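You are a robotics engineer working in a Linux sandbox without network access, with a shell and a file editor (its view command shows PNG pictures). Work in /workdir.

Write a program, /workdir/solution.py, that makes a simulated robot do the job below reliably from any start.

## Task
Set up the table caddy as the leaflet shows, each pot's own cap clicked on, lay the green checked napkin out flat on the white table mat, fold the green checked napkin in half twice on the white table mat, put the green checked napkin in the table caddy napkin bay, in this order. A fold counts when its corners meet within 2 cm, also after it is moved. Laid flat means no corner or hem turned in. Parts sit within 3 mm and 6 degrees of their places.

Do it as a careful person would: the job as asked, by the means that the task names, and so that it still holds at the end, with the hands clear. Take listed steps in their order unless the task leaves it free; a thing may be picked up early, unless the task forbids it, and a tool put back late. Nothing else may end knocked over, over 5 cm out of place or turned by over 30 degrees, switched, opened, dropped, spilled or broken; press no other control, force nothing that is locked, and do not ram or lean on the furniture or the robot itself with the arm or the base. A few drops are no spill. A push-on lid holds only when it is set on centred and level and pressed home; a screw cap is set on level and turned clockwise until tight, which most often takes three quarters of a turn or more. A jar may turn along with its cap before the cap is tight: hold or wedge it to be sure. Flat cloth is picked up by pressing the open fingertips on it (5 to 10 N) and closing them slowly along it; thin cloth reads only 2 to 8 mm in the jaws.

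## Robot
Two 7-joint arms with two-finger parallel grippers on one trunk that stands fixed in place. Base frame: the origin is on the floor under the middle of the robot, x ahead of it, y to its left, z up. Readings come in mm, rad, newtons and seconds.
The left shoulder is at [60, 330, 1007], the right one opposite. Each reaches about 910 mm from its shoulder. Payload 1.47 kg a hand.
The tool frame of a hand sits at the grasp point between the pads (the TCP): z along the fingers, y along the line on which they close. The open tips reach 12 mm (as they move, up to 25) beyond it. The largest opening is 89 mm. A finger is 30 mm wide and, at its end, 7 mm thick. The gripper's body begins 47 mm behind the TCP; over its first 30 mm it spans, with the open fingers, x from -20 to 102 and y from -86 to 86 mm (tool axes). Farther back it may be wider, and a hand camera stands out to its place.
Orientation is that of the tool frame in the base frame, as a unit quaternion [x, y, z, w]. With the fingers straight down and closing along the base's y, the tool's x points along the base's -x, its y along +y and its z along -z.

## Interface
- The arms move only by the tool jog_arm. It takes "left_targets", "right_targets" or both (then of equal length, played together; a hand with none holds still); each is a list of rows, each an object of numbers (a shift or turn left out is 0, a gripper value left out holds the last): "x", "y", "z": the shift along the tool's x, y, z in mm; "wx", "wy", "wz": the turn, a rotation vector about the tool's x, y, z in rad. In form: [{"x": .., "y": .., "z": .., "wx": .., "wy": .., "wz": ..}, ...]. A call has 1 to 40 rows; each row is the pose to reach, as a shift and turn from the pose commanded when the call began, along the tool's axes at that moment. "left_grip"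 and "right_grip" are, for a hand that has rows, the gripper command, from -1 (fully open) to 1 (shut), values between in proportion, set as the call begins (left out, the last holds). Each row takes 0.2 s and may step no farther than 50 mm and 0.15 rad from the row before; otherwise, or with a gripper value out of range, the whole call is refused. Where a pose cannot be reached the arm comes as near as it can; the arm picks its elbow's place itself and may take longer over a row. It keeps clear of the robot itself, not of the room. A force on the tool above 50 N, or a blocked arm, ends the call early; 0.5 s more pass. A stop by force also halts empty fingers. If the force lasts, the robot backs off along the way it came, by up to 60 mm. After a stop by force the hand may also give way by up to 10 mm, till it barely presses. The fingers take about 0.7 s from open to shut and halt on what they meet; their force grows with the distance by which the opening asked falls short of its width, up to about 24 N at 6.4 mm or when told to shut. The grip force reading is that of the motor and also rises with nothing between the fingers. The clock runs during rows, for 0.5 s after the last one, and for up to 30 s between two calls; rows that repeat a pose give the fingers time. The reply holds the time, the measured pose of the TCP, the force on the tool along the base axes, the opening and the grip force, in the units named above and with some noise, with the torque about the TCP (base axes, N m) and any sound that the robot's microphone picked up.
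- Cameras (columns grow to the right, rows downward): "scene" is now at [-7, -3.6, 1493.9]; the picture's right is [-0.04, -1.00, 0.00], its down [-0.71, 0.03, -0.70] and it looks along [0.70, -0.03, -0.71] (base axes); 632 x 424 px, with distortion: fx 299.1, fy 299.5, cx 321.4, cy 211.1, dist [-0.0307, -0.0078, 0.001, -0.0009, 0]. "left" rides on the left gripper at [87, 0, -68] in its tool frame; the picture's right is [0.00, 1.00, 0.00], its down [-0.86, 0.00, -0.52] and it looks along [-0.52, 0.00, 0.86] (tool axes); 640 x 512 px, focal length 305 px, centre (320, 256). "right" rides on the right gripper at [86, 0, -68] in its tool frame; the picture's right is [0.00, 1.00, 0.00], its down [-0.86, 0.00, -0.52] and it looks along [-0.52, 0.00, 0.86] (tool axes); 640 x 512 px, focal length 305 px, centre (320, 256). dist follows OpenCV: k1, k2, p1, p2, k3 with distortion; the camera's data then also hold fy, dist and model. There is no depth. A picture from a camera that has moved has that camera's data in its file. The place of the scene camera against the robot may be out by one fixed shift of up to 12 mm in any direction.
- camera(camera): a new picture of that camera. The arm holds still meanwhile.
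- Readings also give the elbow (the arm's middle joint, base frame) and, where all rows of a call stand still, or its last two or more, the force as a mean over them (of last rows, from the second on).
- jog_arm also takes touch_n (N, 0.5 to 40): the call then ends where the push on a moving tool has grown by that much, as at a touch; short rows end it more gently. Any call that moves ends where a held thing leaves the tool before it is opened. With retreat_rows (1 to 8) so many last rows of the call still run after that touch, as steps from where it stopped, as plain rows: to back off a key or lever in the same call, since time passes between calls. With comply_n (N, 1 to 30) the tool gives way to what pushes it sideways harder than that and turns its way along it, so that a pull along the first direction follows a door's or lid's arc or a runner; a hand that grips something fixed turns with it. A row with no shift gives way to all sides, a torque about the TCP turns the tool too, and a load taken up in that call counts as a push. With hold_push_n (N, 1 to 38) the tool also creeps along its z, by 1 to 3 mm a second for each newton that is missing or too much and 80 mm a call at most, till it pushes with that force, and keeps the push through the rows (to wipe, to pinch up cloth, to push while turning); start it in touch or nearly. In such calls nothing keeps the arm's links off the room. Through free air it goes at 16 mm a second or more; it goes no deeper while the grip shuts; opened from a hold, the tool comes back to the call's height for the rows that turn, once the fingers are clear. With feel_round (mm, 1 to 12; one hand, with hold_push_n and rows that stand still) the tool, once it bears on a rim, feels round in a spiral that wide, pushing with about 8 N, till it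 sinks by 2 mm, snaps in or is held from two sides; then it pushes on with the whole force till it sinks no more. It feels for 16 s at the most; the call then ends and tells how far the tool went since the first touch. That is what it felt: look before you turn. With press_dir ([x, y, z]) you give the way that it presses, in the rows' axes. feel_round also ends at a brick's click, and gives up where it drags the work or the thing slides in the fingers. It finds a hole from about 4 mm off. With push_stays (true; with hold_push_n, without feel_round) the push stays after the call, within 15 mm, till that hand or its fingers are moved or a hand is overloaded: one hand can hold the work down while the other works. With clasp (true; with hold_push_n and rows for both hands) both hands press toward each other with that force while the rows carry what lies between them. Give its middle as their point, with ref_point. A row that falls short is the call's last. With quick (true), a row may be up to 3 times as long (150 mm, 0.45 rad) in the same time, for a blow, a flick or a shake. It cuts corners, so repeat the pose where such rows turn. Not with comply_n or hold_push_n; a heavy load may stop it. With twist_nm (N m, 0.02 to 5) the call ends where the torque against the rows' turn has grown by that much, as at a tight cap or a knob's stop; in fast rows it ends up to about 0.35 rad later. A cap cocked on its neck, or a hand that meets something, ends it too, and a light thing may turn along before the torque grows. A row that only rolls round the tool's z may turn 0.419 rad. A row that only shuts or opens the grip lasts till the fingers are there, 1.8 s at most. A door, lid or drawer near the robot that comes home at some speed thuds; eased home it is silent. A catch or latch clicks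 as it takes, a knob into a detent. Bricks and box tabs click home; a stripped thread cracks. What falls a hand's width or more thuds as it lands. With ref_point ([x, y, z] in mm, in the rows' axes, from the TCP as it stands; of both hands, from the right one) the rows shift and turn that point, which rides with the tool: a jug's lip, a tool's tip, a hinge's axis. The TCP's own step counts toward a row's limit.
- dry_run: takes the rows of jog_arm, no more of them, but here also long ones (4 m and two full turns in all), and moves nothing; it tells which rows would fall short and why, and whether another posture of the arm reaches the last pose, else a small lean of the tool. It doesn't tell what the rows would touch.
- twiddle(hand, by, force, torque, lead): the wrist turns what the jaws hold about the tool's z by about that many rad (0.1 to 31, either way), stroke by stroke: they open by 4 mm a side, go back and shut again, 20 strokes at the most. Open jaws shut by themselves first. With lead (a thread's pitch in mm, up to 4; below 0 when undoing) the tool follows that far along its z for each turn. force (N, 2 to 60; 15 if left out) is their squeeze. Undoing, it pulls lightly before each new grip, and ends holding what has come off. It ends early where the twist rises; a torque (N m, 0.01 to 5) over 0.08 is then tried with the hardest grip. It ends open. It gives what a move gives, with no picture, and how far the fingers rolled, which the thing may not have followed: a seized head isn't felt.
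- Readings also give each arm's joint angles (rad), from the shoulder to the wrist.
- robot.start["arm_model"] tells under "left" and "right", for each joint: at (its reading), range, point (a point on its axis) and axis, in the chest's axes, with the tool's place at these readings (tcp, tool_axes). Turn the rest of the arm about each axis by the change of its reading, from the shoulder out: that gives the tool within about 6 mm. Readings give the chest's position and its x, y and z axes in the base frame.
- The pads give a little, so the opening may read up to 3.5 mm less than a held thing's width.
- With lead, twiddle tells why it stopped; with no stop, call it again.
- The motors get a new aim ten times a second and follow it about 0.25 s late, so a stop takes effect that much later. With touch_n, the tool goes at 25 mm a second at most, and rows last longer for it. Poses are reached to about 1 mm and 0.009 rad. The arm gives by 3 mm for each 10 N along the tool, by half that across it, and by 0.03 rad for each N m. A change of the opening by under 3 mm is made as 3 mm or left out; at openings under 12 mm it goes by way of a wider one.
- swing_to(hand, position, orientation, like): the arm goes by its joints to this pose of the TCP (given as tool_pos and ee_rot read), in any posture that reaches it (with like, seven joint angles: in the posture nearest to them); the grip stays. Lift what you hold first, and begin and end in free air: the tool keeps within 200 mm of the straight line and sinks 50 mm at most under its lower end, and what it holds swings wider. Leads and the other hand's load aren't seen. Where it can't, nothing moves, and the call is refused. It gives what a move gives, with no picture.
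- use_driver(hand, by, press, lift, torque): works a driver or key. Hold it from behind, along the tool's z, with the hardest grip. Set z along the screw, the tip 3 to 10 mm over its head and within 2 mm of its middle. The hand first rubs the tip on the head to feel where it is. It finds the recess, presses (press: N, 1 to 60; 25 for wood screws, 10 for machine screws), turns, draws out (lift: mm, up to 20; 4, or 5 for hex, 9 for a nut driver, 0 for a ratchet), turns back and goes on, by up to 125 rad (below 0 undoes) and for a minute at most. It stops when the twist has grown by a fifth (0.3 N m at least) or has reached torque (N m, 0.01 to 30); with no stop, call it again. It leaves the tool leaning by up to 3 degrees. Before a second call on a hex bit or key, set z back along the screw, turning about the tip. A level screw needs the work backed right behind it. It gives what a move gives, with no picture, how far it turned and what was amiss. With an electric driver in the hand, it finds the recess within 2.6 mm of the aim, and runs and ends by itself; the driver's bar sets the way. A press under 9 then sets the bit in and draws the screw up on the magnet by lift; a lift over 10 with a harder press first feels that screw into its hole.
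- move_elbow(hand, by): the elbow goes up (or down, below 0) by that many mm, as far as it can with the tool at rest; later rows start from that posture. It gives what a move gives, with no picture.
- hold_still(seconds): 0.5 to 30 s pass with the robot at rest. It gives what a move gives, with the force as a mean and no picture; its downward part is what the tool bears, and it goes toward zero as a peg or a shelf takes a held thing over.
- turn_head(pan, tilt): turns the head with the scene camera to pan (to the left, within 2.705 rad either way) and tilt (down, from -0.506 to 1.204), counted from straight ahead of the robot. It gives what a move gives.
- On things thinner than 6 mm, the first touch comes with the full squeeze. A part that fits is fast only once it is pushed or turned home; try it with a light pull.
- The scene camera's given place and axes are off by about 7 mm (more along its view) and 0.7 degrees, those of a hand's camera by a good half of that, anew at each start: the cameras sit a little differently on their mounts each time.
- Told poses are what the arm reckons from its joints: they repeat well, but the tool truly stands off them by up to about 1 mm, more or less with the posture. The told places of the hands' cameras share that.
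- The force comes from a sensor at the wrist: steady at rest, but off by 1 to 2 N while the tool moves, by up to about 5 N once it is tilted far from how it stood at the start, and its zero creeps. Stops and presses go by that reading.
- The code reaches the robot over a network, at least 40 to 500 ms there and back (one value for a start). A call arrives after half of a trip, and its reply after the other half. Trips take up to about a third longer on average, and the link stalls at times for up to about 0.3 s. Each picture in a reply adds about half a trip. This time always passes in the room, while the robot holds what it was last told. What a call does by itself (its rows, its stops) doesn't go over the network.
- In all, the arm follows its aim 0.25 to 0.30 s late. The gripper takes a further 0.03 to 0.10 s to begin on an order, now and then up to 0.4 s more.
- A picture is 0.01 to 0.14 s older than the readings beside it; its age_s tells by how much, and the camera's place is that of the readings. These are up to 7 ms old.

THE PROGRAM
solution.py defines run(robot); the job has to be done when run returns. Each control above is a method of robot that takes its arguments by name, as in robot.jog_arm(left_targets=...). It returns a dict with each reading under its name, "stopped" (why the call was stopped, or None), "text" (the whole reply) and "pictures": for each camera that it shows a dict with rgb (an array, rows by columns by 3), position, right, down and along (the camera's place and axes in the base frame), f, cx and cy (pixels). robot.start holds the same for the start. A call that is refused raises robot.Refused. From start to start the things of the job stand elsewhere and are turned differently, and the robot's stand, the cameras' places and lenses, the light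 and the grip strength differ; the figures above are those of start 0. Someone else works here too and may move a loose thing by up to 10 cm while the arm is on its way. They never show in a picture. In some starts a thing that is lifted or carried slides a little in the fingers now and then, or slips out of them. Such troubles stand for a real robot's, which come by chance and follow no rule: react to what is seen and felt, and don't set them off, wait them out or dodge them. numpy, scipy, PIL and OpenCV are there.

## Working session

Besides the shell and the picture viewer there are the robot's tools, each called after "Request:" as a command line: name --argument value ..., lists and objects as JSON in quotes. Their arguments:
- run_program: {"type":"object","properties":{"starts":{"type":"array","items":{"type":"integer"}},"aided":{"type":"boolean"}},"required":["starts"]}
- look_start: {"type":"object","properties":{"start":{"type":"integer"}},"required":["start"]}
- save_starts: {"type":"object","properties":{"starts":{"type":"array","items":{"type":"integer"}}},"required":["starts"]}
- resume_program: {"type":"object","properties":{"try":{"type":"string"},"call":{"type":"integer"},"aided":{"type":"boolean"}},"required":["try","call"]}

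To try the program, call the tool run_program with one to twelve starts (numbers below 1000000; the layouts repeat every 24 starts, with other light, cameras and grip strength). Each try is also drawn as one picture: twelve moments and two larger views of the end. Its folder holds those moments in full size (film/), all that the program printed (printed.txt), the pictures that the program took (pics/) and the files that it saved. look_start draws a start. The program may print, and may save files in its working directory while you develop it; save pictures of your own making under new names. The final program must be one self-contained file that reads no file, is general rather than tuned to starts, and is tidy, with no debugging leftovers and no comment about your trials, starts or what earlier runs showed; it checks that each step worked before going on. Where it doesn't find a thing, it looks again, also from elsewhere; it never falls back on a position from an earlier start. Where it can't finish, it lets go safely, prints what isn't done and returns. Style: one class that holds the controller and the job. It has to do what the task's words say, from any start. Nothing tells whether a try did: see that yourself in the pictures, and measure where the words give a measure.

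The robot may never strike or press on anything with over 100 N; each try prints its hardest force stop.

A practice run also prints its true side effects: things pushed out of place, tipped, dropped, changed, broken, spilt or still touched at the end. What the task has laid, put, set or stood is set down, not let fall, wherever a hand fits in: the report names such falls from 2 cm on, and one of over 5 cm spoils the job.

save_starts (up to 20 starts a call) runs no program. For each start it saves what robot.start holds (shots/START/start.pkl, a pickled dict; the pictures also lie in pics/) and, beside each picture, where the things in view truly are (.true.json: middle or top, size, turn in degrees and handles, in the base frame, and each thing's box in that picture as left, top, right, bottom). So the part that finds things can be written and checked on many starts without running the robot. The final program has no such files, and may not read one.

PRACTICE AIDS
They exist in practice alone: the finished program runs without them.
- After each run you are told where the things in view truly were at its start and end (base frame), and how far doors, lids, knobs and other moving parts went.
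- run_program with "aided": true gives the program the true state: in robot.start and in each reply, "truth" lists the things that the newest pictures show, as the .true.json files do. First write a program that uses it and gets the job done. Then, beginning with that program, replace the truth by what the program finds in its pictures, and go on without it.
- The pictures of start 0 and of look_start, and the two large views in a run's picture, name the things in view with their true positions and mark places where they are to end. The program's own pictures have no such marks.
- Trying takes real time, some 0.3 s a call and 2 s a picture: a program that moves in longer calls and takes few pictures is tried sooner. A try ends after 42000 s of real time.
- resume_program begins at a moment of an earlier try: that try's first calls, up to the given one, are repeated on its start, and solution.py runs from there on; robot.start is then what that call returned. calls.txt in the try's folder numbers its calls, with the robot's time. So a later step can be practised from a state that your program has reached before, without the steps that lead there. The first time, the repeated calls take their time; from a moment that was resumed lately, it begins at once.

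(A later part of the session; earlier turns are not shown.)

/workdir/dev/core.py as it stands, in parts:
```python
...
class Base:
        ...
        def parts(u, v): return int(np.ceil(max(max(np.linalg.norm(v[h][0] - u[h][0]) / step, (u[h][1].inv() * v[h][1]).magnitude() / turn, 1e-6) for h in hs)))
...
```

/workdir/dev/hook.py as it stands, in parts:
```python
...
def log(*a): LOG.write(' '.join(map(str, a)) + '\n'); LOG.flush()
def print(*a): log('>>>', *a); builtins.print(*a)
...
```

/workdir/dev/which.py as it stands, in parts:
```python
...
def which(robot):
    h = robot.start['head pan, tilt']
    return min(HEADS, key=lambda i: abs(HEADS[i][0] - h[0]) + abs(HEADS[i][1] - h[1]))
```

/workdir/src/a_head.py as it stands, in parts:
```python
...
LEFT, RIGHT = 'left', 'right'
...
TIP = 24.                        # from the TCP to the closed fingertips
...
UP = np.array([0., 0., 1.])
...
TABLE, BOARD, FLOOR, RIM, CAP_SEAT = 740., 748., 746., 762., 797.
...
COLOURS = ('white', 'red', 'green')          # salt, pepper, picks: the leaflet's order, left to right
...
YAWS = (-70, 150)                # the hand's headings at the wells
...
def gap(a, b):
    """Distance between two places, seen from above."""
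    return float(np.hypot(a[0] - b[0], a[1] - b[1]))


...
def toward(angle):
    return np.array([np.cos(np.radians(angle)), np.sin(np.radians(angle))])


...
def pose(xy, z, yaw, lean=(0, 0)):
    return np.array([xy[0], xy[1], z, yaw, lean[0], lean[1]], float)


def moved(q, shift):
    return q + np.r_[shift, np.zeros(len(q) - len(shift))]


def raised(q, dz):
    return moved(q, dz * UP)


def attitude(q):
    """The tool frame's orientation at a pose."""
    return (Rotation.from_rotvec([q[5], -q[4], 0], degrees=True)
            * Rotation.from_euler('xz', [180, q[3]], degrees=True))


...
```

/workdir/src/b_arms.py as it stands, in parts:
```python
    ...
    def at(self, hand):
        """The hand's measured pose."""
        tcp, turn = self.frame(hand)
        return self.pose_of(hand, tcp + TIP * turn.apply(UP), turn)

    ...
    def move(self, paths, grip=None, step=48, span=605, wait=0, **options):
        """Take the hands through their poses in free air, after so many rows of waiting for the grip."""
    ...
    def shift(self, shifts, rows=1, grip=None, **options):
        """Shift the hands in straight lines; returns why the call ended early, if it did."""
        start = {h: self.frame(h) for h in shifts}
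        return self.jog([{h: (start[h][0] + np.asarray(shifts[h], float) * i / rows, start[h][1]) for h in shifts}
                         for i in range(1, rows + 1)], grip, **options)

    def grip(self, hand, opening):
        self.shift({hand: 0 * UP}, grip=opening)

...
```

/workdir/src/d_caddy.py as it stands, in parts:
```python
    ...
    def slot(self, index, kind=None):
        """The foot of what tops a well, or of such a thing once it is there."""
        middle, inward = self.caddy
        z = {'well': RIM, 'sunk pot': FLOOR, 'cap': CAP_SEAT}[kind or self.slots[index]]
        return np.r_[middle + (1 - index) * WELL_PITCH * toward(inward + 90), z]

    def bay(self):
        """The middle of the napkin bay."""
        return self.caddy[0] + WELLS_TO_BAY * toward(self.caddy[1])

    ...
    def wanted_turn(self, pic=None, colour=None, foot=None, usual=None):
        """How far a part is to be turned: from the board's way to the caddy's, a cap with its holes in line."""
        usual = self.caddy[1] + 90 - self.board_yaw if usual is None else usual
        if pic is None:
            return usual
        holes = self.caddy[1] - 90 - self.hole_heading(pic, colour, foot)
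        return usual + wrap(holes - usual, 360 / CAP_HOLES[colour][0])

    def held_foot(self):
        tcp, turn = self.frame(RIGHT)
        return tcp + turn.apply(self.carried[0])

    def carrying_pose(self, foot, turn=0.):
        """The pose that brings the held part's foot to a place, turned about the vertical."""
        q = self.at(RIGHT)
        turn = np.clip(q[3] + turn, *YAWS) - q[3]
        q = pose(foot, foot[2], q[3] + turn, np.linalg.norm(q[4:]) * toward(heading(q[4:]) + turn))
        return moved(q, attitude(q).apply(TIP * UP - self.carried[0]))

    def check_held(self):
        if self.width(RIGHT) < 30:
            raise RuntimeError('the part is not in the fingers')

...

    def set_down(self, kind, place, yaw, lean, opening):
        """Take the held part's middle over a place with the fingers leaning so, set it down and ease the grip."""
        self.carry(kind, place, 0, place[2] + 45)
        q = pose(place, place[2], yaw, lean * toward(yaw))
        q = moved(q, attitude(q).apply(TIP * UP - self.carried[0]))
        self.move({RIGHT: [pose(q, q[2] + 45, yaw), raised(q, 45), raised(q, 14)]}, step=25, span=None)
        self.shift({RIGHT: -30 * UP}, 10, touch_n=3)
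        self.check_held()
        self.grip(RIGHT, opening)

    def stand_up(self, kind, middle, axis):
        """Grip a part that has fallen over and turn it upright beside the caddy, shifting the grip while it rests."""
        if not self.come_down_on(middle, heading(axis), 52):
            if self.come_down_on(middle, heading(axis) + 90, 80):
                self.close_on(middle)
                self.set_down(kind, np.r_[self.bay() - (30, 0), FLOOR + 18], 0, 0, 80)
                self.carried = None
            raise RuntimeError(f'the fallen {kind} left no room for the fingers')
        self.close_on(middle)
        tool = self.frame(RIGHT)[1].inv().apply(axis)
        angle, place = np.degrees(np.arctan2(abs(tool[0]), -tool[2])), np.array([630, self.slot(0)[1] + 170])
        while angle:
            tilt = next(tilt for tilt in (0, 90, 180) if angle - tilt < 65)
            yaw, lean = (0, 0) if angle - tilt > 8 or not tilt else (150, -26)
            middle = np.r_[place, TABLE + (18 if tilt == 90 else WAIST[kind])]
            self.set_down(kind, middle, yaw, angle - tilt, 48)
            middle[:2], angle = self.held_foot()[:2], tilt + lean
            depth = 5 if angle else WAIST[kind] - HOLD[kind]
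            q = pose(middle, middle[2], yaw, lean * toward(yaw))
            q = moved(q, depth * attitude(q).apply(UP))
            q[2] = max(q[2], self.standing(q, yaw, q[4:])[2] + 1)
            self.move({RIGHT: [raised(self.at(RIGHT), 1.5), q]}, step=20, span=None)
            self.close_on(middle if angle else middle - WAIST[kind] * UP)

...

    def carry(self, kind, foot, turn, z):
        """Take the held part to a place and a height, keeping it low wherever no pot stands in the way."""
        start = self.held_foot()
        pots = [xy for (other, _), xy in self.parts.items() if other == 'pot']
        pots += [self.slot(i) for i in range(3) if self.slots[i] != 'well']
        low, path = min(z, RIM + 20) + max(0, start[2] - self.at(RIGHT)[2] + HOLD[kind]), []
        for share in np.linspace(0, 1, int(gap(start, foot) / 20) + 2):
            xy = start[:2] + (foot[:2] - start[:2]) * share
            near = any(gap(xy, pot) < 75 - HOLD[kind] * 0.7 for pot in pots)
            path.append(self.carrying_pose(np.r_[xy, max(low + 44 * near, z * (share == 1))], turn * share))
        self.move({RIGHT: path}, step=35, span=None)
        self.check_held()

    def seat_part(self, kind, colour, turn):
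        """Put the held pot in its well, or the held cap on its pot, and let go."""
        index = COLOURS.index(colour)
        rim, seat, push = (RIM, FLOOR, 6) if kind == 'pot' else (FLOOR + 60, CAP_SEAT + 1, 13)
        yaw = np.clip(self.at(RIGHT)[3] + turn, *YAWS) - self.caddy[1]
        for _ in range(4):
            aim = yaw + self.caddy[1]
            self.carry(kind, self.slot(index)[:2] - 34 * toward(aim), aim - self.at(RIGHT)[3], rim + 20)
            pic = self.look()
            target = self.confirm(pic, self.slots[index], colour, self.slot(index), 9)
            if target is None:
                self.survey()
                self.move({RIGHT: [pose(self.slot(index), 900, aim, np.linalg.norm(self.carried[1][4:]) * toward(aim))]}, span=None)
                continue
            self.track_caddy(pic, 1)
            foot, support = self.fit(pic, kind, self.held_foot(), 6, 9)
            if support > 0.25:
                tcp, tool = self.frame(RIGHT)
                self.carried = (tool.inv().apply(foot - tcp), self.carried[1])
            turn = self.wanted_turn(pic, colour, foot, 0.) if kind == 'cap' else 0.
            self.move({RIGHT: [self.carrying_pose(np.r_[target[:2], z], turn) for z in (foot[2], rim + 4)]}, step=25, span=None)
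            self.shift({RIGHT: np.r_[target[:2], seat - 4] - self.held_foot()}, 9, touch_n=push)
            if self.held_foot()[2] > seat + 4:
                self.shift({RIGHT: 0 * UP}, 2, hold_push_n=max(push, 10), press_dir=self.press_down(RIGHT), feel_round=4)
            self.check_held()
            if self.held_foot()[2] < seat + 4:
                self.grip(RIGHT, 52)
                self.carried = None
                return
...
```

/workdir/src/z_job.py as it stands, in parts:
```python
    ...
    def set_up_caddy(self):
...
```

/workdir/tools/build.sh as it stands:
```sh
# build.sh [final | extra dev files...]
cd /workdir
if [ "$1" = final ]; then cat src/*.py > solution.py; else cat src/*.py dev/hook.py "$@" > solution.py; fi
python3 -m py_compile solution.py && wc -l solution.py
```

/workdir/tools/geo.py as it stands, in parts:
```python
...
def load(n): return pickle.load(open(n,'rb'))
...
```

```bash
cd /workdir; python3 - <<'E'
import re
p='src/d_caddy.py'; s=open(p).read()
s=s.replace("""        q = self.at(RIGHT)
        turn = np.clip(q[3] + turn, *YAWS) - q[3]
        q = pose(foot, foot[2], q[3] + turn,""","""        q = self.at(RIGHT)
        q = pose(foot, foot[2], q[3] + turn,""")
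a=s.index("    def carry(self, kind, foot, turn, z):"); b=s.index("    def seat_part")
s=s[:a]+'''    def carry(self, place, yaw, room, low=RIM + 20):
        """Take the held part to a place and a heading, keeping low wherever the pots leave so much room."""
        start, turn = self.held_foot(), yaw - self.at(RIGHT)[3]
        pots = [xy for (kind, _), xy in self.parts.items() if kind == 'pot']
        pots += [self.slot(i) for i in range(3) if self.slots[i] != 'well']
        path = []
        for share in np.linspace(0, 1, int(gap(start, place) / 20) + 2):
            xy = start[:2] + (place[:2] - start[:2]) * share
            path.append(self.carrying_pose(np.r_[xy, low + 44 * any(gap(xy, pot) < room for pot in pots)], turn * share))
        self.move({RIGHT: path}, step=35, span=None)
        self.check_held()

'''+s[b:]
s=s.replace("""        self.carry(kind, place, 0, place[2] + 45)
        q = pose(place, place[2], yaw, lean * toward(yaw))
        q = moved(q, attitude(q).apply(TIP * UP - self.carried[0]))
        self.move({RIGHT: [pose(q, q[2] + 45, yaw), raised(q, 45), raised(q, 14)]}, step=25, span=None)
""","""        self.carry(place, yaw, 75, RIM + 35)
        q = pose(place, place[2], yaw, lean * toward(yaw))
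        q = moved(q, attitude(q).apply(TIP * UP - self.carried[0]))
        self.move({RIGHT: [raised(q, 40), raised(q, 18)]}, step=25, span=None)
""")
s=s.replace("def set_down(self, kind, place, yaw, lean, opening):","def set_down(self, place, yaw, lean, opening):")
s=s.replace("self.set_down(kind, np.r_[self.bay()","self.set_down(np.r_[self.bay()").replace("self.set_down(kind, middle, yaw","self.set_down(middle, yaw")
s=s.replace("self.shift({RIGHT: -30 * UP}, 10, touch_n=3)\n        self.check_held()\n        self.grip(RIGHT, opening)","self.shift({RIGHT: -33 * UP}, 11, touch_n=3)\n        self.check_held()\n        self.grip(RIGHT, opening)")
s=s.replace("self.carry(kind, self.slot(index)[:2] - 34 * toward(aim), aim - self.at(RIGHT)[3], rim + 20)","self.carry(self.slot(index)[:2] - 34 * toward(aim), aim, 56 if kind == 'pot' else 74)")
s=s.replace("""            turn = self.wanted_turn(pic, colour, foot, 0.) if kind == 'cap' else 0.
            self.move""","""            turn = np.clip(aim + self.wanted_turn(pic, colour, foot, 0.), *YAWS) - aim if kind == 'cap' else 0.
            self.move""")
open(p,'w').write(s)
E
cat > dev/p3.py <<'E'
# caddy alone; one pot and one cap are let fall on their way, then recovered
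def main(job):
    k = which(job.robot); rng = np.random.default_rng(k + SEED)
    todo = {('pot', COLOURS[rng.integers(3)]), ('cap', COLOURS[rng.integers(3)])}; log('   VAR', todo)
    seat = job.seat_part
    def seat_part(kind, colour, turn):
        if (kind, colour) in todo:
            todo.remove((kind, colour)); start = job.held_foot(); goal = job.slot(COLOURS.index(colour))
            xy = start[:2] + (goal[:2] - start[:2]) * rng.uniform(0.1, 0.7); xy[0] = max(xy[0], 600)
            job.carry(xy, job.at(RIGHT)[3] + 30, 56 if kind == 'pot' else 74)
            q = job.at(RIGHT); yaw = q[3] + rng.uniform(-40, 40)
            job.move({RIGHT: [pose(q, q[2] + 5, yaw, rng.choice([-1, 1]) * rng.uniform(20, 35) * toward(yaw))]}, span=None)
            job.shift({RIGHT: (0, 30, 0)}, 2, 58); log('   DROPPED', kind, colour)
            raise RuntimeError('dropped')
        return seat(kind, colour, turn)
    job.seat_part = seat_part
    lie = job.lie
    def logged(pics, kind, middle):
        r = lie(pics, kind, middle); log('   LIE', kind, round(float(r[0]), 2), r[1], np.round(r[2] * 100)); return r
    job.lie = logged
    job.set_up_caddy(); log('   DONE')
SEED = 0
E
bash tools/build.sh dev/which.py dev/p3.py; sed -n 1,60p tools/mock.py; cat dev/which.py | cut -c1-200
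```

```text
1499 solution.py
"""Kinematic stand-in: checks row limits and replays saved pictures. usage: mock.py START pkl..."""
import sys, os, pickle, numpy as np, runpy, tempfile
from scipy.spatial.transform import Rotation as Rot
sys.path.insert(0,'/workdir/tools'); import ik
class Refused(Exception): pass
class Mock:
    Refused = Refused
    def __init__(s, start, pics):
        s.start = pickle.load(open(f'/workdir/shots/{start}/start.pkl', 'rb')); s.pics = pics; s.n = 0
        s.start['truth'] = __import__('json').load(open(f'/workdir/shots/{start}/pics/000_scene.true.json'))['things']
        s.st = {k: v for k, v in s.start.items() if k not in ('pictures', 'truth', 'arm_model')}; s.st['text'] = 'taken'; s.st['stopped'] = None
    def follow(s, h, p, R, q=None, it=4):
        q, err, el = ik.solve(h, s.st[h + '_joint angles'] if q is None else q, np.array(p), R, it=it)
        s.st[h + '_joint angles'] = q.round(3).tolist(); s.st[h + '_elbow'] = el.round().tolist()
        if err > 3 or (h == 'left' and el[1] > 375): s.warn.append((s.n + 1, h[0], int(err), int(el[1])))
    warn = []
    def out(s): s.n += 1; return dict(s.st)
    def jog_arm(s, **k):
        for h in ('left', 'right'):
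            rows = k.get(h + '_targets')
            if not rows: continue
            assert 1 <= len(rows) <= 40
            p0 = np.array(s.st[h + '_tool_pos']); R0 = Rot.from_quat(s.st[h + '_ee_rot']); p, R = np.zeros(3), Rot.identity()
            for r in rows:
                q = np.array([r.get(a, 0) for a in 'xyz']); Q = Rot.from_rotvec([r.get(a, 0) for a in ('wx', 'wy', 'wz')])
                if np.linalg.norm(q - p) > 50 or (R.inv() * Q).magnitude() > 0.15: raise Refused(f'row too long {np.linalg.norm(q-p)} {(R.inv()*Q).magnitude()}')
                p, R = q, Q
                if not k.get('touch_n'): s.follow(h, p0 + R0.apply(p), R0 * R)
            if k.get('touch_n'): p = p * 0.3
            s.st[h + '_tool_pos'] = (p0 + R0.apply(p)).tolist(); s.st[h + '_ee_rot'] = (R0 * R).as_quat().tolist()
            if h + '_grip' in k: assert -1 <= k[h + '_grip'] <= 1; s.st[h + '_grip_width'] = max(2., (1 - k[h + '_grip']) * 44.5)
        s.st['time'] = round(s.st['time'] + 0.5 + 0.2 * len(rows or k.get('left_targets')), 1)
        return s.out()
    def swing_to(s, hand, position, orientation, like=None):
        s.follow(hand, position, Rot.from_quat(orientation), like, 40)
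        s.st[hand + '_tool_pos'] = list(position); s.st[hand + '_ee_rot'] = list(orientation); s.st['time'] += 2; return s.out()
    def camera(s, camera):
        D = pickle.load(open(s.pics.pop(0) if len(s.pics) > 1 else s.pics[0], 'rb'))
        return {'text': 'taken', 'stopped': None, 'pictures': {camera: D['pic']}, 'truth': D.get('truth')}
    def hold_still(s, seconds): return s.out()
    def turn_head(s, pan, tilt): return s.out()
    def move_elbow(s, hand, by): return s.out()
if __name__ == '__main__':
    pics = [os.path.abspath(p) for p in sys.argv[2:]]; os.chdir(tempfile.mkdtemp())
    m = Mock(int(sys.argv[1]), pics); runpy.run_path('/workdir/solution.py')['run'](m); print('ok', m.n, 'calls', m.st['time'], 's', os.getcwd(), 'warn', list({w[:2]: w for w in m.warn}.values()))
HEADS = {0: [-0.038, 0.794], 1: [-0.119, 0.7], 2: [0.047, 0.632], 3: [0.134, 0.689], 4: [-0.042, 0.796], 5: [-0.075, 0.789], 6: [0.012, 0.801], 7: [-0.023, 0.796], 8: [-0.01, 0.707], 9: [-0.152, 0.684
def which(robot):
    h = robot.start['head pan, tilt']
    return min(HEADS, key=lambda i: abs(HEADS[i][0] - h[0]) + abs(HEADS[i][1] - h[1]))
```

Request:
run_program --starts '[84,85,86,87,88,89,90,91]' --aided true

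```text
start 84: the program ran to its end; ended at 501 s after 158 calls; force stops 0; side effects: caddy salt broken; picture: runs/034_start84/film.png
truly, at the start (base frame, mm): wooden table caddy middle [705.0, -260.0, 756.0], turned -93.0 degrees; salt cellar middle [605.0, -418.0, 778.0], turned 180.0 degrees; pepper pot middle [675.0, -418.0, 778.0], turned 180.0 degrees; toothpick pot middle [745.0, -418.0, 778.0], turned 180.0 degrees; white pot cap middle [675.0, -488.0, 755.0], turned 180.0 degrees; red pot cap middle [745.0, -488.0, 755.0], turned 180.0 degrees; green pot cap middle [605.0, -488.0, 755.0], turned 180.0 degrees; green checked napkin middle [688.0, 350.0, 759.0], its own corners [[692.0, 364.0, 741.0], [604.0, 409.0, 741.0], [657.0, 300.0, 741.0], [834.0, 322.0, 741.0]], 25% lying open; white table mat top [735.0, 79.0, 740.0], turned -90.0 degrees; table caddy napkin bay top [738.0, -261.0, 746.0], turned -93.0 degrees
truly, at the end (base frame, mm): wooden table caddy middle [713.0, -251.0, 756.0], turned -96.0 degrees; salt cellar middle [-5635.0, -8924.0, -59999.0], turned 118.0 degrees; toothpick pot middle [745.0, -418.0, 778.0], turned 180.0 degrees; green pot cap middle [605.0, -488.0, 755.0], turned 180.0 degrees; green checked napkin middle [688.0, 350.0, 759.0], its own corners [[692.0, 364.0, 741.0], [604.0, 409.0, 741.0], [657.0, 300.0, 741.0], [834.0, 322.0, 741.0]], 25% lying open; white table mat top [735.0, 79.0, 740.0], turned -90.0 degrees; table caddy napkin bay top [746.0, -254.0, 746.0], turned -96.0 degrees; table caddy leaflet middle [1078.0, -99.0, 873.0], turned -83.0 degrees; little grey board middle [675.0, -453.0, 744.0], turned -90.0 degrees
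Trouble: dropped
Trouble: a move fell short
Trouble: the fallen pot left no room for the fingers
Trouble: the part is not in the fingers
Trouble: a move fell short
Trouble: a move fell short
Trouble: a move fell short
CRASH     raise RuntimeError('giving up')
RuntimeError: giving up

start 85: the program ran to its end; ended at 525 s after 234 calls; force stops 0; side effects: caddy is still touched; caddy pepper cap is still touched; picture: runs/034_start85/film.png
truly, at the start (base frame, mm): wooden table caddy middle [696.0, -250.0, 756.0], turned -89.0 degrees; salt cellar middle [596.0, -407.0, 778.0], turned 175.0 degrees; pepper pot middle [666.0, -413.0, 778.0], turned 175.0 degrees; toothpick pot middle [735.0, -420.0, 778.0], turned 175.0 degrees; white pot cap middle [659.0, -483.0, 755.0], turned 175.0 degrees; red pot cap middle [729.0, -490.0, 755.0], turned 175.0 degrees; green pot cap middle [589.0, -477.0, 755.0], turned 175.0 degrees; green checked napkin middle [688.0, 350.0, 759.0], its own corners [[692.0, 364.0, 741.0], [604.0, 409.0, 741.0], [657.0, 300.0, 741.0], [834.0, 322.0, 741.0]], 25% lying open; white table mat top [735.0, 79.0, 740.0], turned -90.0 degrees; table caddy napkin bay top [729.0, -249.0, 746.0], turned -89.0 degrees
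truly, at the end (base frame, mm): wooden table caddy middle [673.0, -281.0, 756.0], turned -72.0 degrees; salt cellar middle [558.0, -250.0, 776.0], turned -70.0 degrees; pepper pot middle [578.0, -313.0, 776.0], turned -79.0 degrees; white pot cap middle [558.0, -250.0, 804.0], turned -70.0 degrees; red pot cap middle [762.0, -373.0, 758.0], turned -161.0 degrees; green checked napkin middle [688.0, 350.0, 759.0], its own corners [[692.0, 364.0, 741.0], [604.0, 409.0, 741.0], [657.0, 300.0, 741.0], [834.0, 322.0, 741.0]], 25% lying open; white table mat top [735.0, 79.0, 740.0], turned -90.0 degrees; table caddy napkin bay top [704.0, -271.0, 746.0], turned -72.0 degrees; little grey board middle [676.0, -481.0, 744.0], turned -80.0 degrees; table caddy leaflet middle [1066.0, -87.0, 873.0], turned -75.0 degrees
Trouble: dropped
Trouble: dropped
Trouble: the part is not in the fingers
Trouble: the part is not in the fingers
Trouble: the part is not in the fingers
Trouble: the part is not in the fingers
Trouble: the part is not in the fingers
Trouble: the part is not in the fingers
CRASH     raise RuntimeError('giving up')
RuntimeError: giving up

start 86: the program ran to its end; ended at 625 s after 242 calls; force stops 0; side effects: none; picture: runs/034_start86/film.png
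truly, at the start (base frame, mm): wooden table caddy middle [698.0, -219.0, 756.0], turned -84.0 degrees; salt cellar middle [610.0, -417.0, 778.0], turned -180.0 degrees; pepper pot middle [680.0, -417.0, 778.0], turned -180.0 degrees; toothpick pot middle [750.0, -416.0, 778.0], turned -180.0 degrees; white pot cap middle [681.0, -487.0, 755.0], turned -180.0 degrees; red pot cap middle [751.0, -486.0, 755.0], turned -180.0 degrees; green pot cap middle [611.0, -487.0, 755.0], turned -180.0 degrees; green checked napkin middle [688.0, 350.0, 759.0], its own corners [[692.0, 364.0, 741.0], [604.0, 409.0, 741.0], [657.0, 300.0, 741.0], [834.0, 322.0, 741.0]], 25% lying open; white table mat top [735.0, 79.0, 740.0], turned -90.0 degrees; table caddy napkin bay top [731.0, -216.0, 746.0], turned -84.0 degrees
truly, at the end (base frame, mm): wooden table caddy middle [694.0, -214.0, 756.0], turned -88.0 degrees; salt cellar middle [592.0, -150.0, 776.0], turned -166.0 degrees; pepper pot middle [593.0, -217.0, 776.0], turned -86.0 degrees; toothpick pot middle [718.0, -221.0, 776.0], turned -125.0 degrees; white pot cap middle [616.0, -15.0, 747.0], turned -81.0 degrees; green pot cap middle [611.0, -487.0, 755.0], turned -180.0 degrees; green checked napkin middle [688.0, 350.0, 759.0], its own corners [[692.0, 364.0, 741.0], [604.0, 409.0, 741.0], [657.0, 300.0, 741.0], [834.0, 322.0, 741.0]], 25% lying open; white table mat top [735.0, 79.0, 740.0], turned -90.0 degrees; table caddy napkin bay top [727.0, -213.0, 746.0], turned -88.0 degrees; table caddy leaflet middle [1045.0, -135.0, 873.0], turned -80.0 degrees; little grey board middle [681.0, -452.0, 744.0], turned -90.0 degrees
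Trouble: dropped
Trouble: dropped
Trouble: a move was stopped: stopped in row 25 (right hand): the held thing left the tool; the commanded pose is now the measured one
Trouble: a move fell short
Trouble: the fallen cap left no room for the fingers
Trouble: the fallen cap left no room for the fingers
Trouble: a move fell short
Trouble: a move fell short
CRASH     raise RuntimeError('giving up')
RuntimeError: giving up

start 87: the program ran to its end; ended at 910 s after 328 calls; force stops 0; side effects: none; picture: runs/034_start87/film.png
truly, at the start (base frame, mm): wooden table caddy middle [704.0, -222.0, 756.0], turned -96.0 degrees; salt cellar middle [587.0, -405.0, 778.0], turned 167.0 degrees; pepper pot middle [655.0, -421.0, 778.0], turned 167.0 degrees; toothpick pot middle [723.0, -437.0, 778.0], turned 167.0 degrees; white pot cap middle [639.0, -489.0, 755.0], turned 167.0 degrees; red pot cap middle [707.0, -505.0, 755.0], turned 167.0 degrees; green pot cap middle [571.0, -473.0, 755.0], turned 167.0 degrees; green checked napkin middle [688.0, 350.0, 759.0], its own corners [[692.0, 364.0, 741.0], [604.0, 409.0, 741.0], [657.0, 300.0, 741.0], [834.0, 322.0, 741.0]], 25% lying open; white table mat top [735.0, 79.0, 740.0], turned -90.0 degrees; table caddy napkin bay top [737.0, -226.0, 746.0], turned -96.0 degrees
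truly, at the end (base frame, mm): wooden table caddy middle [699.0, -222.0, 756.0], turned -95.0 degrees; salt cellar middle [605.0, -146.0, 776.0], turned 88.0 degrees; pepper pot middle [657.0, -421.0, 778.0], turned 167.0 degrees; toothpick pot middle [726.0, -437.0, 778.0], turned 167.0 degrees; red pot cap middle [710.0, -505.0, 755.0], turned 167.0 degrees; green checked napkin middle [688.0, 350.0, 759.0], its own corners [[692.0, 364.0, 741.0], [604.0, 409.0, 741.0], [657.0, 300.0, 741.0], [834.0, 322.0, 741.0]], 25% lying open; white table mat top [735.0, 79.0, 740.0], turned -90.0 degrees; table caddy napkin bay top [732.0, -225.0, 746.0], turned -95.0 degrees; little grey board middle [650.0, -455.0, 744.0], turned -103.0 degrees
Trouble: dropped
Trouble: the white pot is not standing in its well
Trouble: the white pot was not found
Trouble: the fallen pot left no room for the fingers
Trouble: the white pot was not found
Trouble: the fallen pot left no room for the fingers
Trouble: the white pot was not found
CRASH     raise RuntimeError('giving up')
RuntimeError: giving up

start 88: the program ran to its end; ended at 515 s after 232 calls; force stops 0; side effects: none; picture: runs/034_start88/film.png
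truly, at the start (base frame, mm): wooden table caddy middle [732.0, -216.0, 756.0], turned -102.0 degrees; salt cellar middle [637.0, -404.0, 778.0], turned 163.0 degrees; pepper pot middle [704.0, -425.0, 778.0], turned 163.0 degrees; toothpick pot middle [771.0, -446.0, 778.0], turned 163.0 degrees; white pot cap middle [683.0, -492.0, 755.0], turned 163.0 degrees; red pot cap middle [750.0, -513.0, 755.0], turned 163.0 degrees; green pot cap middle [616.0, -471.0, 755.0], turned 163.0 degrees; green checked napkin middle [688.0, 350.0, 759.0], its own corners [[692.0, 364.0, 741.0], [604.0, 409.0, 741.0], [657.0, 300.0, 741.0], [834.0, 322.0, 741.0]], 25% lying open; white table mat top [735.0, 79.0, 740.0], turned -90.0 degrees; table caddy napkin bay top [764.0, -223.0, 746.0], turned -102.0 degrees
truly, at the end (base frame, mm): wooden table caddy middle [727.0, -222.0, 756.0], turned -103.0 degrees; salt cellar middle [646.0, -135.0, 776.0], turned -105.0 degrees; pepper pot middle [630.0, -199.0, 776.0], turned 130.0 degrees; toothpick pot middle [615.0, -262.0, 776.0], turned -104.0 degrees; white pot cap middle [646.0, -135.0, 804.0], turned -103.0 degrees; red pot cap middle [630.0, -199.0, 804.0], turned 31.0 degrees; green pot cap middle [615.0, -262.0, 804.0], turned -105.0 degrees; green checked napkin middle [688.0, 350.0, 759.0], its own corners [[692.0, 364.0, 741.0], [604.0, 409.0, 741.0], [657.0, 300.0, 741.0], [834.0, 322.0, 741.0]], 25% lying open; white table mat top [735.0, 79.0, 740.0], turned -90.0 degrees; table caddy napkin bay top [759.0, -230.0, 746.0], turned -103.0 degrees; little grey board middle [697.0, -458.0, 744.0], turned -107.0 degrees
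Trouble: dropped
Trouble: the fallen pot left no room for the fingers
Trouble: the red cap is not where it was seen
Trouble: dropped

start 89: the program ran to its end; ended at 738 s after 246 calls; force stops 0; side effects: none; picture: runs/034_start89/film.png
truly, at the start (base frame, mm): wooden table caddy middle [688.0, -218.0, 756.0], turned -104.0 degrees; salt cellar middle [608.0, -417.0, 778.0], turned 177.0 degrees; pepper pot middle [677.0, -420.0, 778.0], turned 177.0 degrees; toothpick pot middle [747.0, -423.0, 778.0], turned 177.0 degrees; white pot cap middle [674.0, -490.0, 755.0], turned 177.0 degrees; red pot cap middle [744.0, -493.0, 755.0], turned 177.0 degrees; green pot cap middle [604.0, -487.0, 755.0], turned 177.0 degrees; green checked napkin middle [688.0, 350.0, 759.0], its own corners [[692.0, 364.0, 741.0], [604.0, 409.0, 741.0], [657.0, 300.0, 741.0], [834.0, 322.0, 741.0]], 25% lying open; white table mat top [735.0, 79.0, 740.0], turned -90.0 degrees; table caddy napkin bay top [720.0, -226.0, 746.0], turned -104.0 degrees
truly, at the end (base frame, mm): wooden table caddy middle [687.0, -216.0, 756.0], turned -104.0 degrees; salt cellar middle [606.0, -127.0, 776.0], turned -23.0 degrees; green checked napkin middle [688.0, 350.0, 759.0], its own corners [[692.0, 364.0, 741.0], [604.0, 409.0, 741.0], [657.0, 300.0, 741.0], [834.0, 322.0, 741.0]], 25% lying open; white table mat top [735.0, 79.0, 740.0], turned -90.0 degrees; table caddy napkin bay top [719.0, -224.0, 746.0], turned -104.0 degrees; little grey board middle [676.0, -455.0, 744.0], turned -93.0 degrees
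Trouble: a move was stopped: stopped in row 5 (right hand): the held thing left the tool; the commanded pose is now the measured one
Trouble: the white pot is not standing in its well
Trouble: the white pot was not found
Trouble: the fallen pot left no room for the fingers
Trouble: the white pot was not found
Trouble: the fallen pot left no room for the fingers
Trouble: the white pot was not found
CRASH     raise RuntimeError('giving up')
RuntimeError: giving up

start 90: the program ran to its end; ended at 1101 s after 425 calls; force stops 0; side effects: none; picture: runs/034_start90/film.png
truly, at the start (base frame, mm): wooden table caddy middle [731.0, -243.0, 756.0], turned -91.0 degrees; salt cellar middle [619.0, -434.0, 778.0], turned -171.0 degrees; pepper pot middle [688.0, -423.0, 778.0], turned -171.0 degrees; toothpick pot middle [757.0, -412.0, 778.0], turned -171.0 degrees; white pot cap middle [699.0, -492.0, 755.0], turned -171.0 degrees; red pot cap middle [768.0, -482.0, 755.0], turned -171.0 degrees; green pot cap middle [630.0, -503.0, 755.0], turned -171.0 degrees; green checked napkin middle [688.0, 351.0, 759.0], its own corners [[692.0, 364.0, 741.0], [603.0, 409.0, 741.0], [656.0, 300.0, 741.0], [834.0, 322.0, 741.0]], 25% lying open; white table mat top [735.0, 79.0, 740.0], turned -90.0 degrees; table caddy napkin bay top [764.0, -244.0, 746.0], turned -91.0 degrees; little grey board middle [693.0, -458.0, 744.0], turned -81.0 degrees
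truly, at the end (base frame, mm): wooden table caddy middle [719.0, -300.0, 756.0], turned -78.0 degrees; salt cellar middle [608.0, -257.0, 776.0], turned -73.0 degrees; pepper pot middle [622.0, -322.0, 776.0], turned -67.0 degrees; toothpick pot middle [631.0, -391.0, 779.0], turned 134.0 degrees; red pot cap middle [777.0, -498.0, 755.0], turned -168.0 degrees; green checked napkin middle [688.0, 351.0, 759.0], its own corners [[692.0, 364.0, 741.0], [603.0, 409.0, 741.0], [656.0, 300.0, 741.0], [834.0, 322.0, 741.0]], 25% lying open; white table mat top [735.0, 79.0, 740.0], turned -90.0 degrees; table caddy napkin bay top [752.0, -293.0, 746.0], turned -78.0 degrees; table caddy leaflet middle [1027.0, -60.0, 873.0], turned -79.0 degrees
Trouble: the red pot did not go into its place
Trouble: the red pot is not where it was seen
Trouble: dropped
Trouble: the green pot is not standing in its well
Trouble: the green pot was not found
Trouble: the fallen pot left no room for the fingers
Trouble: the green pot was not found
Trouble: the fallen pot left no room for the fingers
Trouble: the green pot was not found
CRASH     raise RuntimeError('giving up')
RuntimeError: giving up

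start 91: the program ran to its end; ended at 761 s after 290 calls; force stops 0; side effects: caddy picks is still touched; picture: runs/034_start91/film.png
truly, at the start (base frame, mm): wooden table caddy middle [696.0, -234.0, 756.0], turned -105.0 degrees; salt cellar middle [605.0, -418.0, 778.0], turned 180.0 degrees; pepper pot middle [675.0, -418.0, 778.0], turned 180.0 degrees; toothpick pot middle [745.0, -418.0, 778.0], turned 180.0 degrees; white pot cap middle [675.0, -488.0, 755.0], turned 180.0 degrees; red pot cap middle [745.0, -488.0, 755.0], turned 180.0 degrees; green pot cap middle [605.0, -488.0, 755.0], turned 180.0 degrees; green checked napkin middle [688.0, 350.0, 759.0], its own corners [[692.0, 364.0, 741.0], [604.0, 409.0, 741.0], [657.0, 300.0, 741.0], [834.0, 322.0, 741.0]], 25% lying open; white table mat top [735.0, 79.0, 740.0], turned -90.0 degrees; table caddy napkin bay top [727.0, -242.0, 746.0], turned -105.0 degrees
truly, at the end (base frame, mm): wooden table caddy middle [698.0, -237.0, 756.0], turned -107.0 degrees; salt cellar middle [623.0, -145.0, 776.0], turned -98.0 degrees; pepper pot middle [603.0, -208.0, 776.0], turned -108.0 degrees; toothpick pot middle [583.0, -270.0, 776.0], turned -106.0 degrees; white pot cap middle [623.0, -145.0, 804.0], turned -107.0 degrees; red pot cap middle [603.0, -208.0, 804.0], turned -108.0 degrees; green pot cap middle [602.0, 42.0, 747.0], turned 74.0 degrees; green checked napkin middle [688.0, 350.0, 759.0], its own corners [[692.0, 364.0, 741.0], [604.0, 409.0, 741.0], [657.0, 300.0, 741.0], [834.0, 322.0, 741.0]], 25% lying open; white table mat top [735.0, 79.0, 740.0], turned -90.0 degrees; table caddy napkin bay top [729.0, -247.0, 746.0], turned -107.0 degrees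; little grey board middle [676.0, -454.0, 744.0], turned -90.0 degrees
Trouble: dropped
Trouble: the fallen pot left no room for the fingers
Trouble: dropped
Trouble: the part is not in the fingers
Trouble: the fallen cap left no room for the fingers
Trouble: the fallen cap left no room for the fingers
Trouble: the fallen cap left no room for the fingers
Trouble: the fallen cap left no room for the fingers
Trouble: the fallen cap left no room for the fingers
CRASH     raise RuntimeError('giving up')
RuntimeError: giving up
```

```bash
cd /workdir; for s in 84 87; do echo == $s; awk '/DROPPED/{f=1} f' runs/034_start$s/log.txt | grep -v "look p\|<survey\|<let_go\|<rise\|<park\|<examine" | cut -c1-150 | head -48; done
```

```text
== 84
   DROPPED pot white
>>> Trouble: dropped
   caddy (array([ 605.7, -255.8]), -2.4729160781131867) {'wcap': array([ 674.7, -488.4]), 'rpot': array([ 675. , -418.1]), 'rcap': array([ 744.9, -488
   caddy (array([ 605.8, -255.4]), -2.485694401025313) {'wcap': array([ 674.8, -488.4]), 'rpot': array([ 675.1, -418.2]), 'rcap': array([ 745. , -488.
   caddy (array([ 606. , -255.4]), -2.477356802801694) {'wcap': array([ 674.6, -488.4]), 'rpot': array([ 675.1, -418.1]), 'rcap': array([ 744.9, -488.
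   ! SHORT right 43 5 [ 0.   1.5  0.1  0.4 -0.   0.  -1.9]
>>> Trouble: a move fell short
   caddy (array([ 606.1, -255.7]), -2.582556160327158) {'wcap': array([ 675. , -488.6]), 'rpot': array([ 675.3, -418.3]), 'rcap': array([ 745.3, -488.
   caddy (array([ 605.8, -255.7]), -2.594441272684577) {'wcap': array([ 675. , -488.7]), 'rpot': array([ 675.1, -418.4]), 'rcap': array([ 745.3, -488.
   LIE pot 0.32 [ 585.4 -324.6  749.9] [82. 18. 54.]
#63 t=194 move<come_down_on r[586,-325,790,13,0,0] w=51.6 Fz=0.1 e=-249
#64 t=197 shift<come_down_on r[585,-324,760,13,0,0] w=52.0 Fz=0.1 e=-245
#66 t=202 move<come_down_on r[585,-325,789,102,0,0] w=79.6 Fz=0.1 e=-278
#67 t=205 shift<come_down_on r[586,-324,753,102,0,0] w=79.6 Fz=0.4 e=-274
>>> Trouble: the fallen pot left no room for the fingers
   caddy (array([ 605.7, -255.3]), -2.507590662947166) {'wcap': array([ 674.7, -488.6]), 'rpot': array([ 674.8, -418.1]), 'rcap': array([ 744.9, -488.
   caddy (array([ 606. , -255.5]), -2.3540879413863536) {'wcap': array([ 674.6, -488. ]), 'rpot': array([ 675. , -418.2]), 'rcap': array([ 745. , -487
   LIE pot 0.32 [ 584.2 -318.3  759. ] [ 99. -13.   7.]
#90 t=278 move<come_down_on r[584,-319,799,-7,0,0] w=52.0 Fz=0.2 e=-289
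#91 t=281 shift<come_down_on r[584,-318,760,-7,0,0] w=52.0 Fz=1.1 e=-284
#92 t=283 shift<grip r[585,-319,762,-8,0,0] w=0.0 Fz=3.6 e=-284
>>> Trouble: the part is not in the fingers
   caddy (array([ 613.7, -241.1]), -5.954339543799506) {'wcap': array([ 674.4, -488.4]), 'rpot': array([ 674.7, -418.2]), 'rcap': array([ 744.9, -488.
   caddy (array([ 613.7, -241.1]), -5.954339543799506) {'wcap': array([ 674.7, -488.4]), 'rpot': array([ 675.1, -418. ]), 'rcap': array([ 745., -488.]
   caddy (array([ 614. , -240.5]), -5.893367564728607) {'wcap': array([ 674.6, -488.6]), 'rpot': array([ 674.8, -418.1]), 'rcap': array([ 744.9, -488.
   ! SHORT right 43 5 [ 0.1  1.6  0.1  0.4  0.   0.1 -2. ]
>>> Trouble: a move fell short
   caddy (array([ 613.9, -241. ]), -5.889794875806061) {'wcap': array([ 674.6, -488.4]), 'rpot': array([ 674.8, -418.1]), 'rcap': array([ 744.9, -488.
   caddy (array([ 613.9, -241. ]), -5.889794875806061) {'wcap': array([ 674.7, -488.6]), 'rpot': array([ 675. , -418.2]), 'rcap': array([ 744.9, -488.
   caddy (array([ 613.9, -241. ]), -5.841414265317638) {'wcap': array([ 674.6, -488.6]), 'rpot': array([ 674.9, -418.5]), 'rcap': array([ 745.1, -488.
   ! SHORT right 44 5 [ 0.1  1.5 -0.1  0.4  0.5  0.1 -2.2]
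>>> Trouble: a move fell short
   caddy (array([ 614. , -240.8]), -5.889794875806061) {'wcap': array([ 675. , -488.6]), 'rpot': array([ 675.1, -418.3]), 'rcap': array([ 745.1, -488.
   caddy (array([ 614. , -240.8]), -5.889794875806061) {'wcap': array([ 675.1, -488.7]), 'rpot': array([ 675.1, -418.4]), 'rcap': array([ 745.3, -488.
   caddy (array([ 614. , -240.9]), -5.84496018315123) {'wcap': array([ 674.6, -488.9]), 'rpot': array([ 675. , -418.5]), 'rcap': array([ 744.9, -488.9
   ! SHORT right 46 5 [ 0.2  1.6 -0.4  0.3  0.9  0.1 -2.3]
>>> Trouble: a move fell short
Traceback (most recent call last):
  File "solution.py", line 1471, in run
    try: main(job)
         ~~~~^^^^^
  File "solution.py", line 1498, in main
    job.set_up_caddy(); log('   DONE')
    ~~~~~~~~~~~~~~~~^^
  File "solution.py", line 1379, in set_up_caddy
    self.attempt(step, 7, colour)
    ~~~~~~~~~~~~^^^^^^^^^^^^^^^^^
  File "solution.py", line 1369, in attempt
== 87
   DROPPED pot white
>>> Trouble: dropped
   caddy (array([ 604.3, -209.7]), -6.303212677967053) {'wcap': array([ 637.3, -489.9]), 'rpot': array([ 654.3, -420.7]), 'rcap': array([ 706.2, -505.
   LIE pot 0.41 [ 579.8 -274.4  780.9] [ 96.  -8. -26.]
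#35 t=82 move<come_down_on r[580,-274,822,-5,0,0] w=52.0 Fz=0.3 e=-306
#36 t=84 shift<come_down_on r[580,-274,775,-5,0,0] w=52.0 Fz=0.2 e=-302
#37 t=85 shift<grip r[580,-274,775,-5,0,0] w=35.6 Fz=0.3 e=-301
#38 t=89 move<carry r[629,26,792,0,0,0] w=35.6 Fz=-0.3 e=-194
#39 t=90 move<set_down r[631,26,771,0,15,0] w=35.6 Fz=-1.1 e=-188
#40 t=92 shift<set_down r[632,27,753,0,15,0] w=35.6 Fz=0.1 e=-184
#41 t=94 shift<grip r[632,27,753,0,15,0] w=47.6 Fz=0.0 e=-184
#42 t=95 move<stand_up r[630,26,753,0,0,0] w=47.6 Fz=-0.1 e=-192
#43 t=96 shift<grip r[630,26,753,0,0,0] w=35.6 Fz=0.4 e=-192
#44 t=101 move<carry r[631,25,792,150,0,0] w=35.6 Fz=-0.4 e=-235
#45 t=102 move<set_down r[631,26,772,150,0,0] w=35.6 Fz=-0.4 e=-236
#46 t=105 shift<set_down r[630,26,753,150,0,0] w=35.6 Fz=0.8 e=-235
#47 t=106 shift<grip r[630,26,753,150,0,0] w=47.6 Fz=0.4 e=-235
#48 t=108 move<stand_up r[631,25,753,150,22,-13] w=47.6 Fz=0.5 e=-196
#49 t=109 shift<grip r[632,25,753,150,23,-13] w=35.6 Fz=0.3 e=-196
#50 t=113 move<carry r[627,24,792,49,-10,-4] w=35.6 Fz=-0.7 e=-180 ! right hand out of reach, approached as far as the arm can: row 16 (row 16: the ar
   ! SHORT right 7 51 [ 0.5  1.3  0.2  0.5 -0.1  1.6 -0.3]
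#51 t=116 move<set_down r[634,26,781,0,64,1] w=35.2 Fz=-1.1 e=-35
#52 t=118 shift<set_down r[635,26,764,0,64,1] w=35.6 Fz=-0.1 e=-33
#53 t=119 shift<grip r[635,26,764,0,64,1] w=47.6 Fz=-0.3 e=-33
#54 t=122 move<stand_up r[630,26,767,0,0,0] w=47.6 Fz=-0.7 e=-193
#55 t=123 shift<grip r[630,26,767,0,0,0] w=35.6 Fz=0.0 e=-194
#56 t=128 move<carry r[615,-178,808,97,0,0] w=35.6 Fz=-0.5 e=-315
   confirm well white [ 611.6 -144.1  762. ] -> [ 612.7 -144.8  762. ] 0.66
#58 t=130 move<seat_part r[612,-143,790,97,0,0] w=35.6 Fz=0.0 e=-303
#59 t=132 shift<seat_part r[612,-143,779,97,0,0] w=35.6 Fz=0.8 e=-302
#60 t=137 shift<seat_part r[608,-146,773,97,0,0] w=35.6 Fz=1.2 e=-303 ! the right tool went since the first touch: [-4.2, -3.0, -6.1] ! stopped in row
#61 t=138 move<carry r[616,-177,804,97,0,0] w=35.6 Fz=-0.2 e=-315
   confirm well white [ 612.6 -144.8  762. ] -> [ 609.2 -146.5  762. ] 0.64
#63 t=140 move<seat_part r[608,-145,788,97,0,0] w=35.6 Fz=-0.5 e=-304
#64 t=142 shift<seat_part r[609,-145,779,97,0,0] w=35.6 Fz=0.8 e=-303
#65 t=146 shift<seat_part r[605,-145,773,97,0,0] w=35.6 Fz=1.0 e=-304 ! the right tool went since the first touch: [-3.9, -1.1, -6.1] ! stopped in row
#66 t=147 shift<grip r[605,-145,772,97,0,0] w=51.6 Fz=0.5 e=-304
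   confirm sunk pot white [ 609.2 -146.5  746. ] -> None 0.23
>>> Trouble: the white pot is not standing in its well
   caddy (array([ 590.1, -212.9]), 2.6414086343548604) {'wcap': array([ 637.1, -489.4]), 'rpot': array([ 654.4, -420.7]), 'rcap': array([ 706.4, -505.
   LIE pot 0.22 [ 976.6 -279.3  751.6] [  4. 100.  -5.]
   caddy (array([ 590.1, -212.9]), 2.6414086343548604) {'wpot': array([ 643.2, -475.1]), 'rpot': array([ 654.2, -420. ]), 'rcap': array([ 706.5, -505.
   caddy (array([ 598.9, -210.3]), -12.362707678705078) {'wcap': array([ 585.1, -133.2]), 'rpot': array([ 653.5, -421.5]), 'rcap': array([ 706.2, -506
   LIE pot 0.26 [ 605.2 -146.2  779.5] [  0.   0. 100.]
   LIE pot 0.16 [895.5 -80.3 745.4] [  4. 100.  -5.]
   caddy (array([ 591.6, -278.2]), -5.592769588609471) {'wpot': array([ 603.3, -149.7]), 'rcap': array([ 652.9, -424. ]), 'gcap': array([ 573.6, -458.
   LIE pot 0.26 [ 604.4 -145.9  780.4] [  0.   0. 100.]
   LIE pot 0.26 [ 604.7 -146.3  781. ] [  0.   0. 100.]
```

```bash
cd /workdir; cat > tools/parts.py <<'E'
"""parts.py RUN_START regex-of-name: truth of that part at each look"""
import sys, glob, pickle, re, os
last = None
for f in sorted(glob.glob(f'runs/{sys.argv[1]}/p*.pkl'), key=lambda f: int(re.search(r'/p(\d+)_', f)[1])):
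    for t in pickle.load(open(f, 'rb'))['truth'] or []:
        if re.search(sys.argv[2], t['name']):
            s = str({k: v for k, v in t.items() if k not in ('name', 'box', 'handles')})
            if s != last: print(os.path.basename(f), s); last = s
E
python3 tools/parts.py 034_start87 salt | head -8; python3 tools/parts.py 034_start89 salt | head -6;  python3 tools/parts.py 034_start90 tooth | head -6; python3 tools/parts.py 034_start84 salt | head -6; sed -n 1,25p tools/multi.py
```

```text
p01_survey.pkl {'centre': [587.0, -405.0, 778.0], 'size': [36.0, 36.0, 60.0], 'yaw': 167.0, 'tilt': 0, 'foot_top_z': [748.0, 808.0]}
p05_survey.pkl {'centre': [584.0, -275.0, 779.0], 'size': [36.0, 36.0, 60.0], 'yaw': -157.0, 'tilt': 74, 'foot_top_z': [751.0, 807.0]}
p11_seat_part.pkl {'centre': [616.0, -179.0, 811.0], 'size': [36.0, 36.0, 60.0], 'yaw': 88.0, 'tilt': 180, 'foot_top_z': [781.0, 841.0]}
p12_seat_part.pkl {'centre': [617.0, -178.0, 808.0], 'size': [36.0, 36.0, 60.0], 'yaw': 88.0, 'tilt': 180, 'foot_top_z': [778.0, 838.0]}
p13_put_pot.pkl {'centre': [605.0, -146.0, 776.0], 'size': [36.0, 36.0, 60.0], 'yaw': 88.0, 'tilt': 180, 'foot_top_z': [746.0, 806.0]}
p01_survey.pkl {'centre': [608.0, -417.0, 778.0], 'size': [36.0, 36.0, 60.0], 'yaw': 177.0, 'tilt': 0, 'foot_top_z': [748.0, 808.0]}
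p05_survey.pkl {'centre': [609.0, -354.0, 758.0], 'size': [36.0, 36.0, 60.0], 'yaw': 177.0, 'tilt': 90, 'foot_top_z': [737.0, 779.0]}
p11_seat_part.pkl {'centre': [601.0, -162.0, 811.0], 'size': [36.0, 36.0, 60.0], 'yaw': -23.0, 'tilt': 180, 'foot_top_z': [781.0, 841.0]}
p12_put_pot.pkl {'centre': [606.0, -127.0, 776.0], 'size': [36.0, 36.0, 60.0], 'yaw': -23.0, 'tilt': 180, 'foot_top_z': [746.0, 806.0]}
p01_survey.pkl {'centre': [757.0, -412.0, 778.0], 'size': [36.0, 36.0, 60.0], 'yaw': -171.0, 'tilt': 0, 'foot_top_z': [748.0, 808.0]}
p23_seat_part.pkl {'centre': [761.0, -423.0, 778.0], 'size': [36.0, 36.0, 60.0], 'yaw': -169.0, 'tilt': 0, 'foot_top_z': [748.0, 808.0]}
p38_survey.pkl {'centre': [722.0, -340.0, 764.0], 'size': [36.0, 36.0, 60.0], 'yaw': -1.0, 'tilt': 90, 'foot_top_z': [740.0, 788.0]}
p44_seat_part.pkl {'centre': [632.0, -405.0, 812.0], 'size': [36.0, 36.0, 60.0], 'yaw': 125.0, 'tilt': 180, 'foot_top_z': [782.0, 843.0]}
p45_put_pot.pkl {'centre': [630.0, -377.0, 776.0], 'size': [36.0, 36.0, 60.0], 'yaw': 125.0, 'tilt': 180, 'foot_top_z': [746.0, 806.0]}
p88_survey.pkl {'centre': [631.0, -382.0, 778.0], 'size': [36.0, 36.0, 60.0], 'yaw': 130.0, 'tilt': 167, 'foot_top_z': [745.0, 812.0]}
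p01_survey.pkl {'centre': [605.0, -418.0, 778.0], 'size': [36.0, 36.0, 60.0], 'yaw': 180.0, 'tilt': 0, 'foot_top_z': [748.0, 808.0]}
p05_survey.pkl {'centre': [-5635.0, -8924.0, -59999.0], 'size': [36.0, 36.0, 60.0], 'yaw': 118.0, 'tilt': 87, 'foot_top_z': [-60020.0, -59977.0]}
import sys,glob,pickle,cv2,numpy as np,re
sys.path.insert(0,'/workdir/tools')
from geo import *
# multi.py run cols scale mode idx...   (mode: raw | ortho) rows=idx, cols=starts
run=sys.argv[1]; cols=int(sys.argv[2]); sc=float(sys.argv[3]); mode=sys.argv[4]
a=run.split('_')
ds=sorted(glob.glob(f'/workdir/runs/{int(a[0]):03d}_*'),key=lambda d:int(re.findall(r'\d+',d)[-1]))
if len(a)>1: ds=[d for d in ds if d.split('start')[-1] in a[1:]]
ims=[]
for key in sys.argv[5:]:
  for d in ds:
    fs=sorted(glob.glob(d+'/p[0-9]*.pkl'),key=lambda f:int(re.findall(r'/p(\d+)',f)[-1]))
    if key.lstrip('-').isdigit(): sel=[fs[int(key)-(int(key)>0)]] if abs(int(key))<=len(fs) else []
    elif key.endswith('^'): sel=[f for f in fs if key[:-1] in f.split('/')[-1]][:1]
    elif key.endswith('$'): sel=[f for f in fs if key[:-1] in f.split('/')[-1]][-1:]
    else: sel=[f for f in fs if key in f.split('/')[-1]]
    for f in sel:
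        D=pickle.load(open(f,'rb'))
        if mode!='raw':
            box=(490,950,-130,450) if mode=='ortho' else tuple(map(int,mode.split(',')))
            c=ortho(D['pic'],*box,743,sc)[:,:,::-1].copy()
            for t in D.get('truth') or []:
                for i,q in enumerate(t.get('own_corners',[])):
                    uv=(int((box[3]-q[1])*sc),int((box[1]-q[0])*sc)); cv2.circle(c,uv,3,(0,0,255),-1); cv2.putText(c,str(i),uv,0,0.5,(0,0,255),1)
        else:
```

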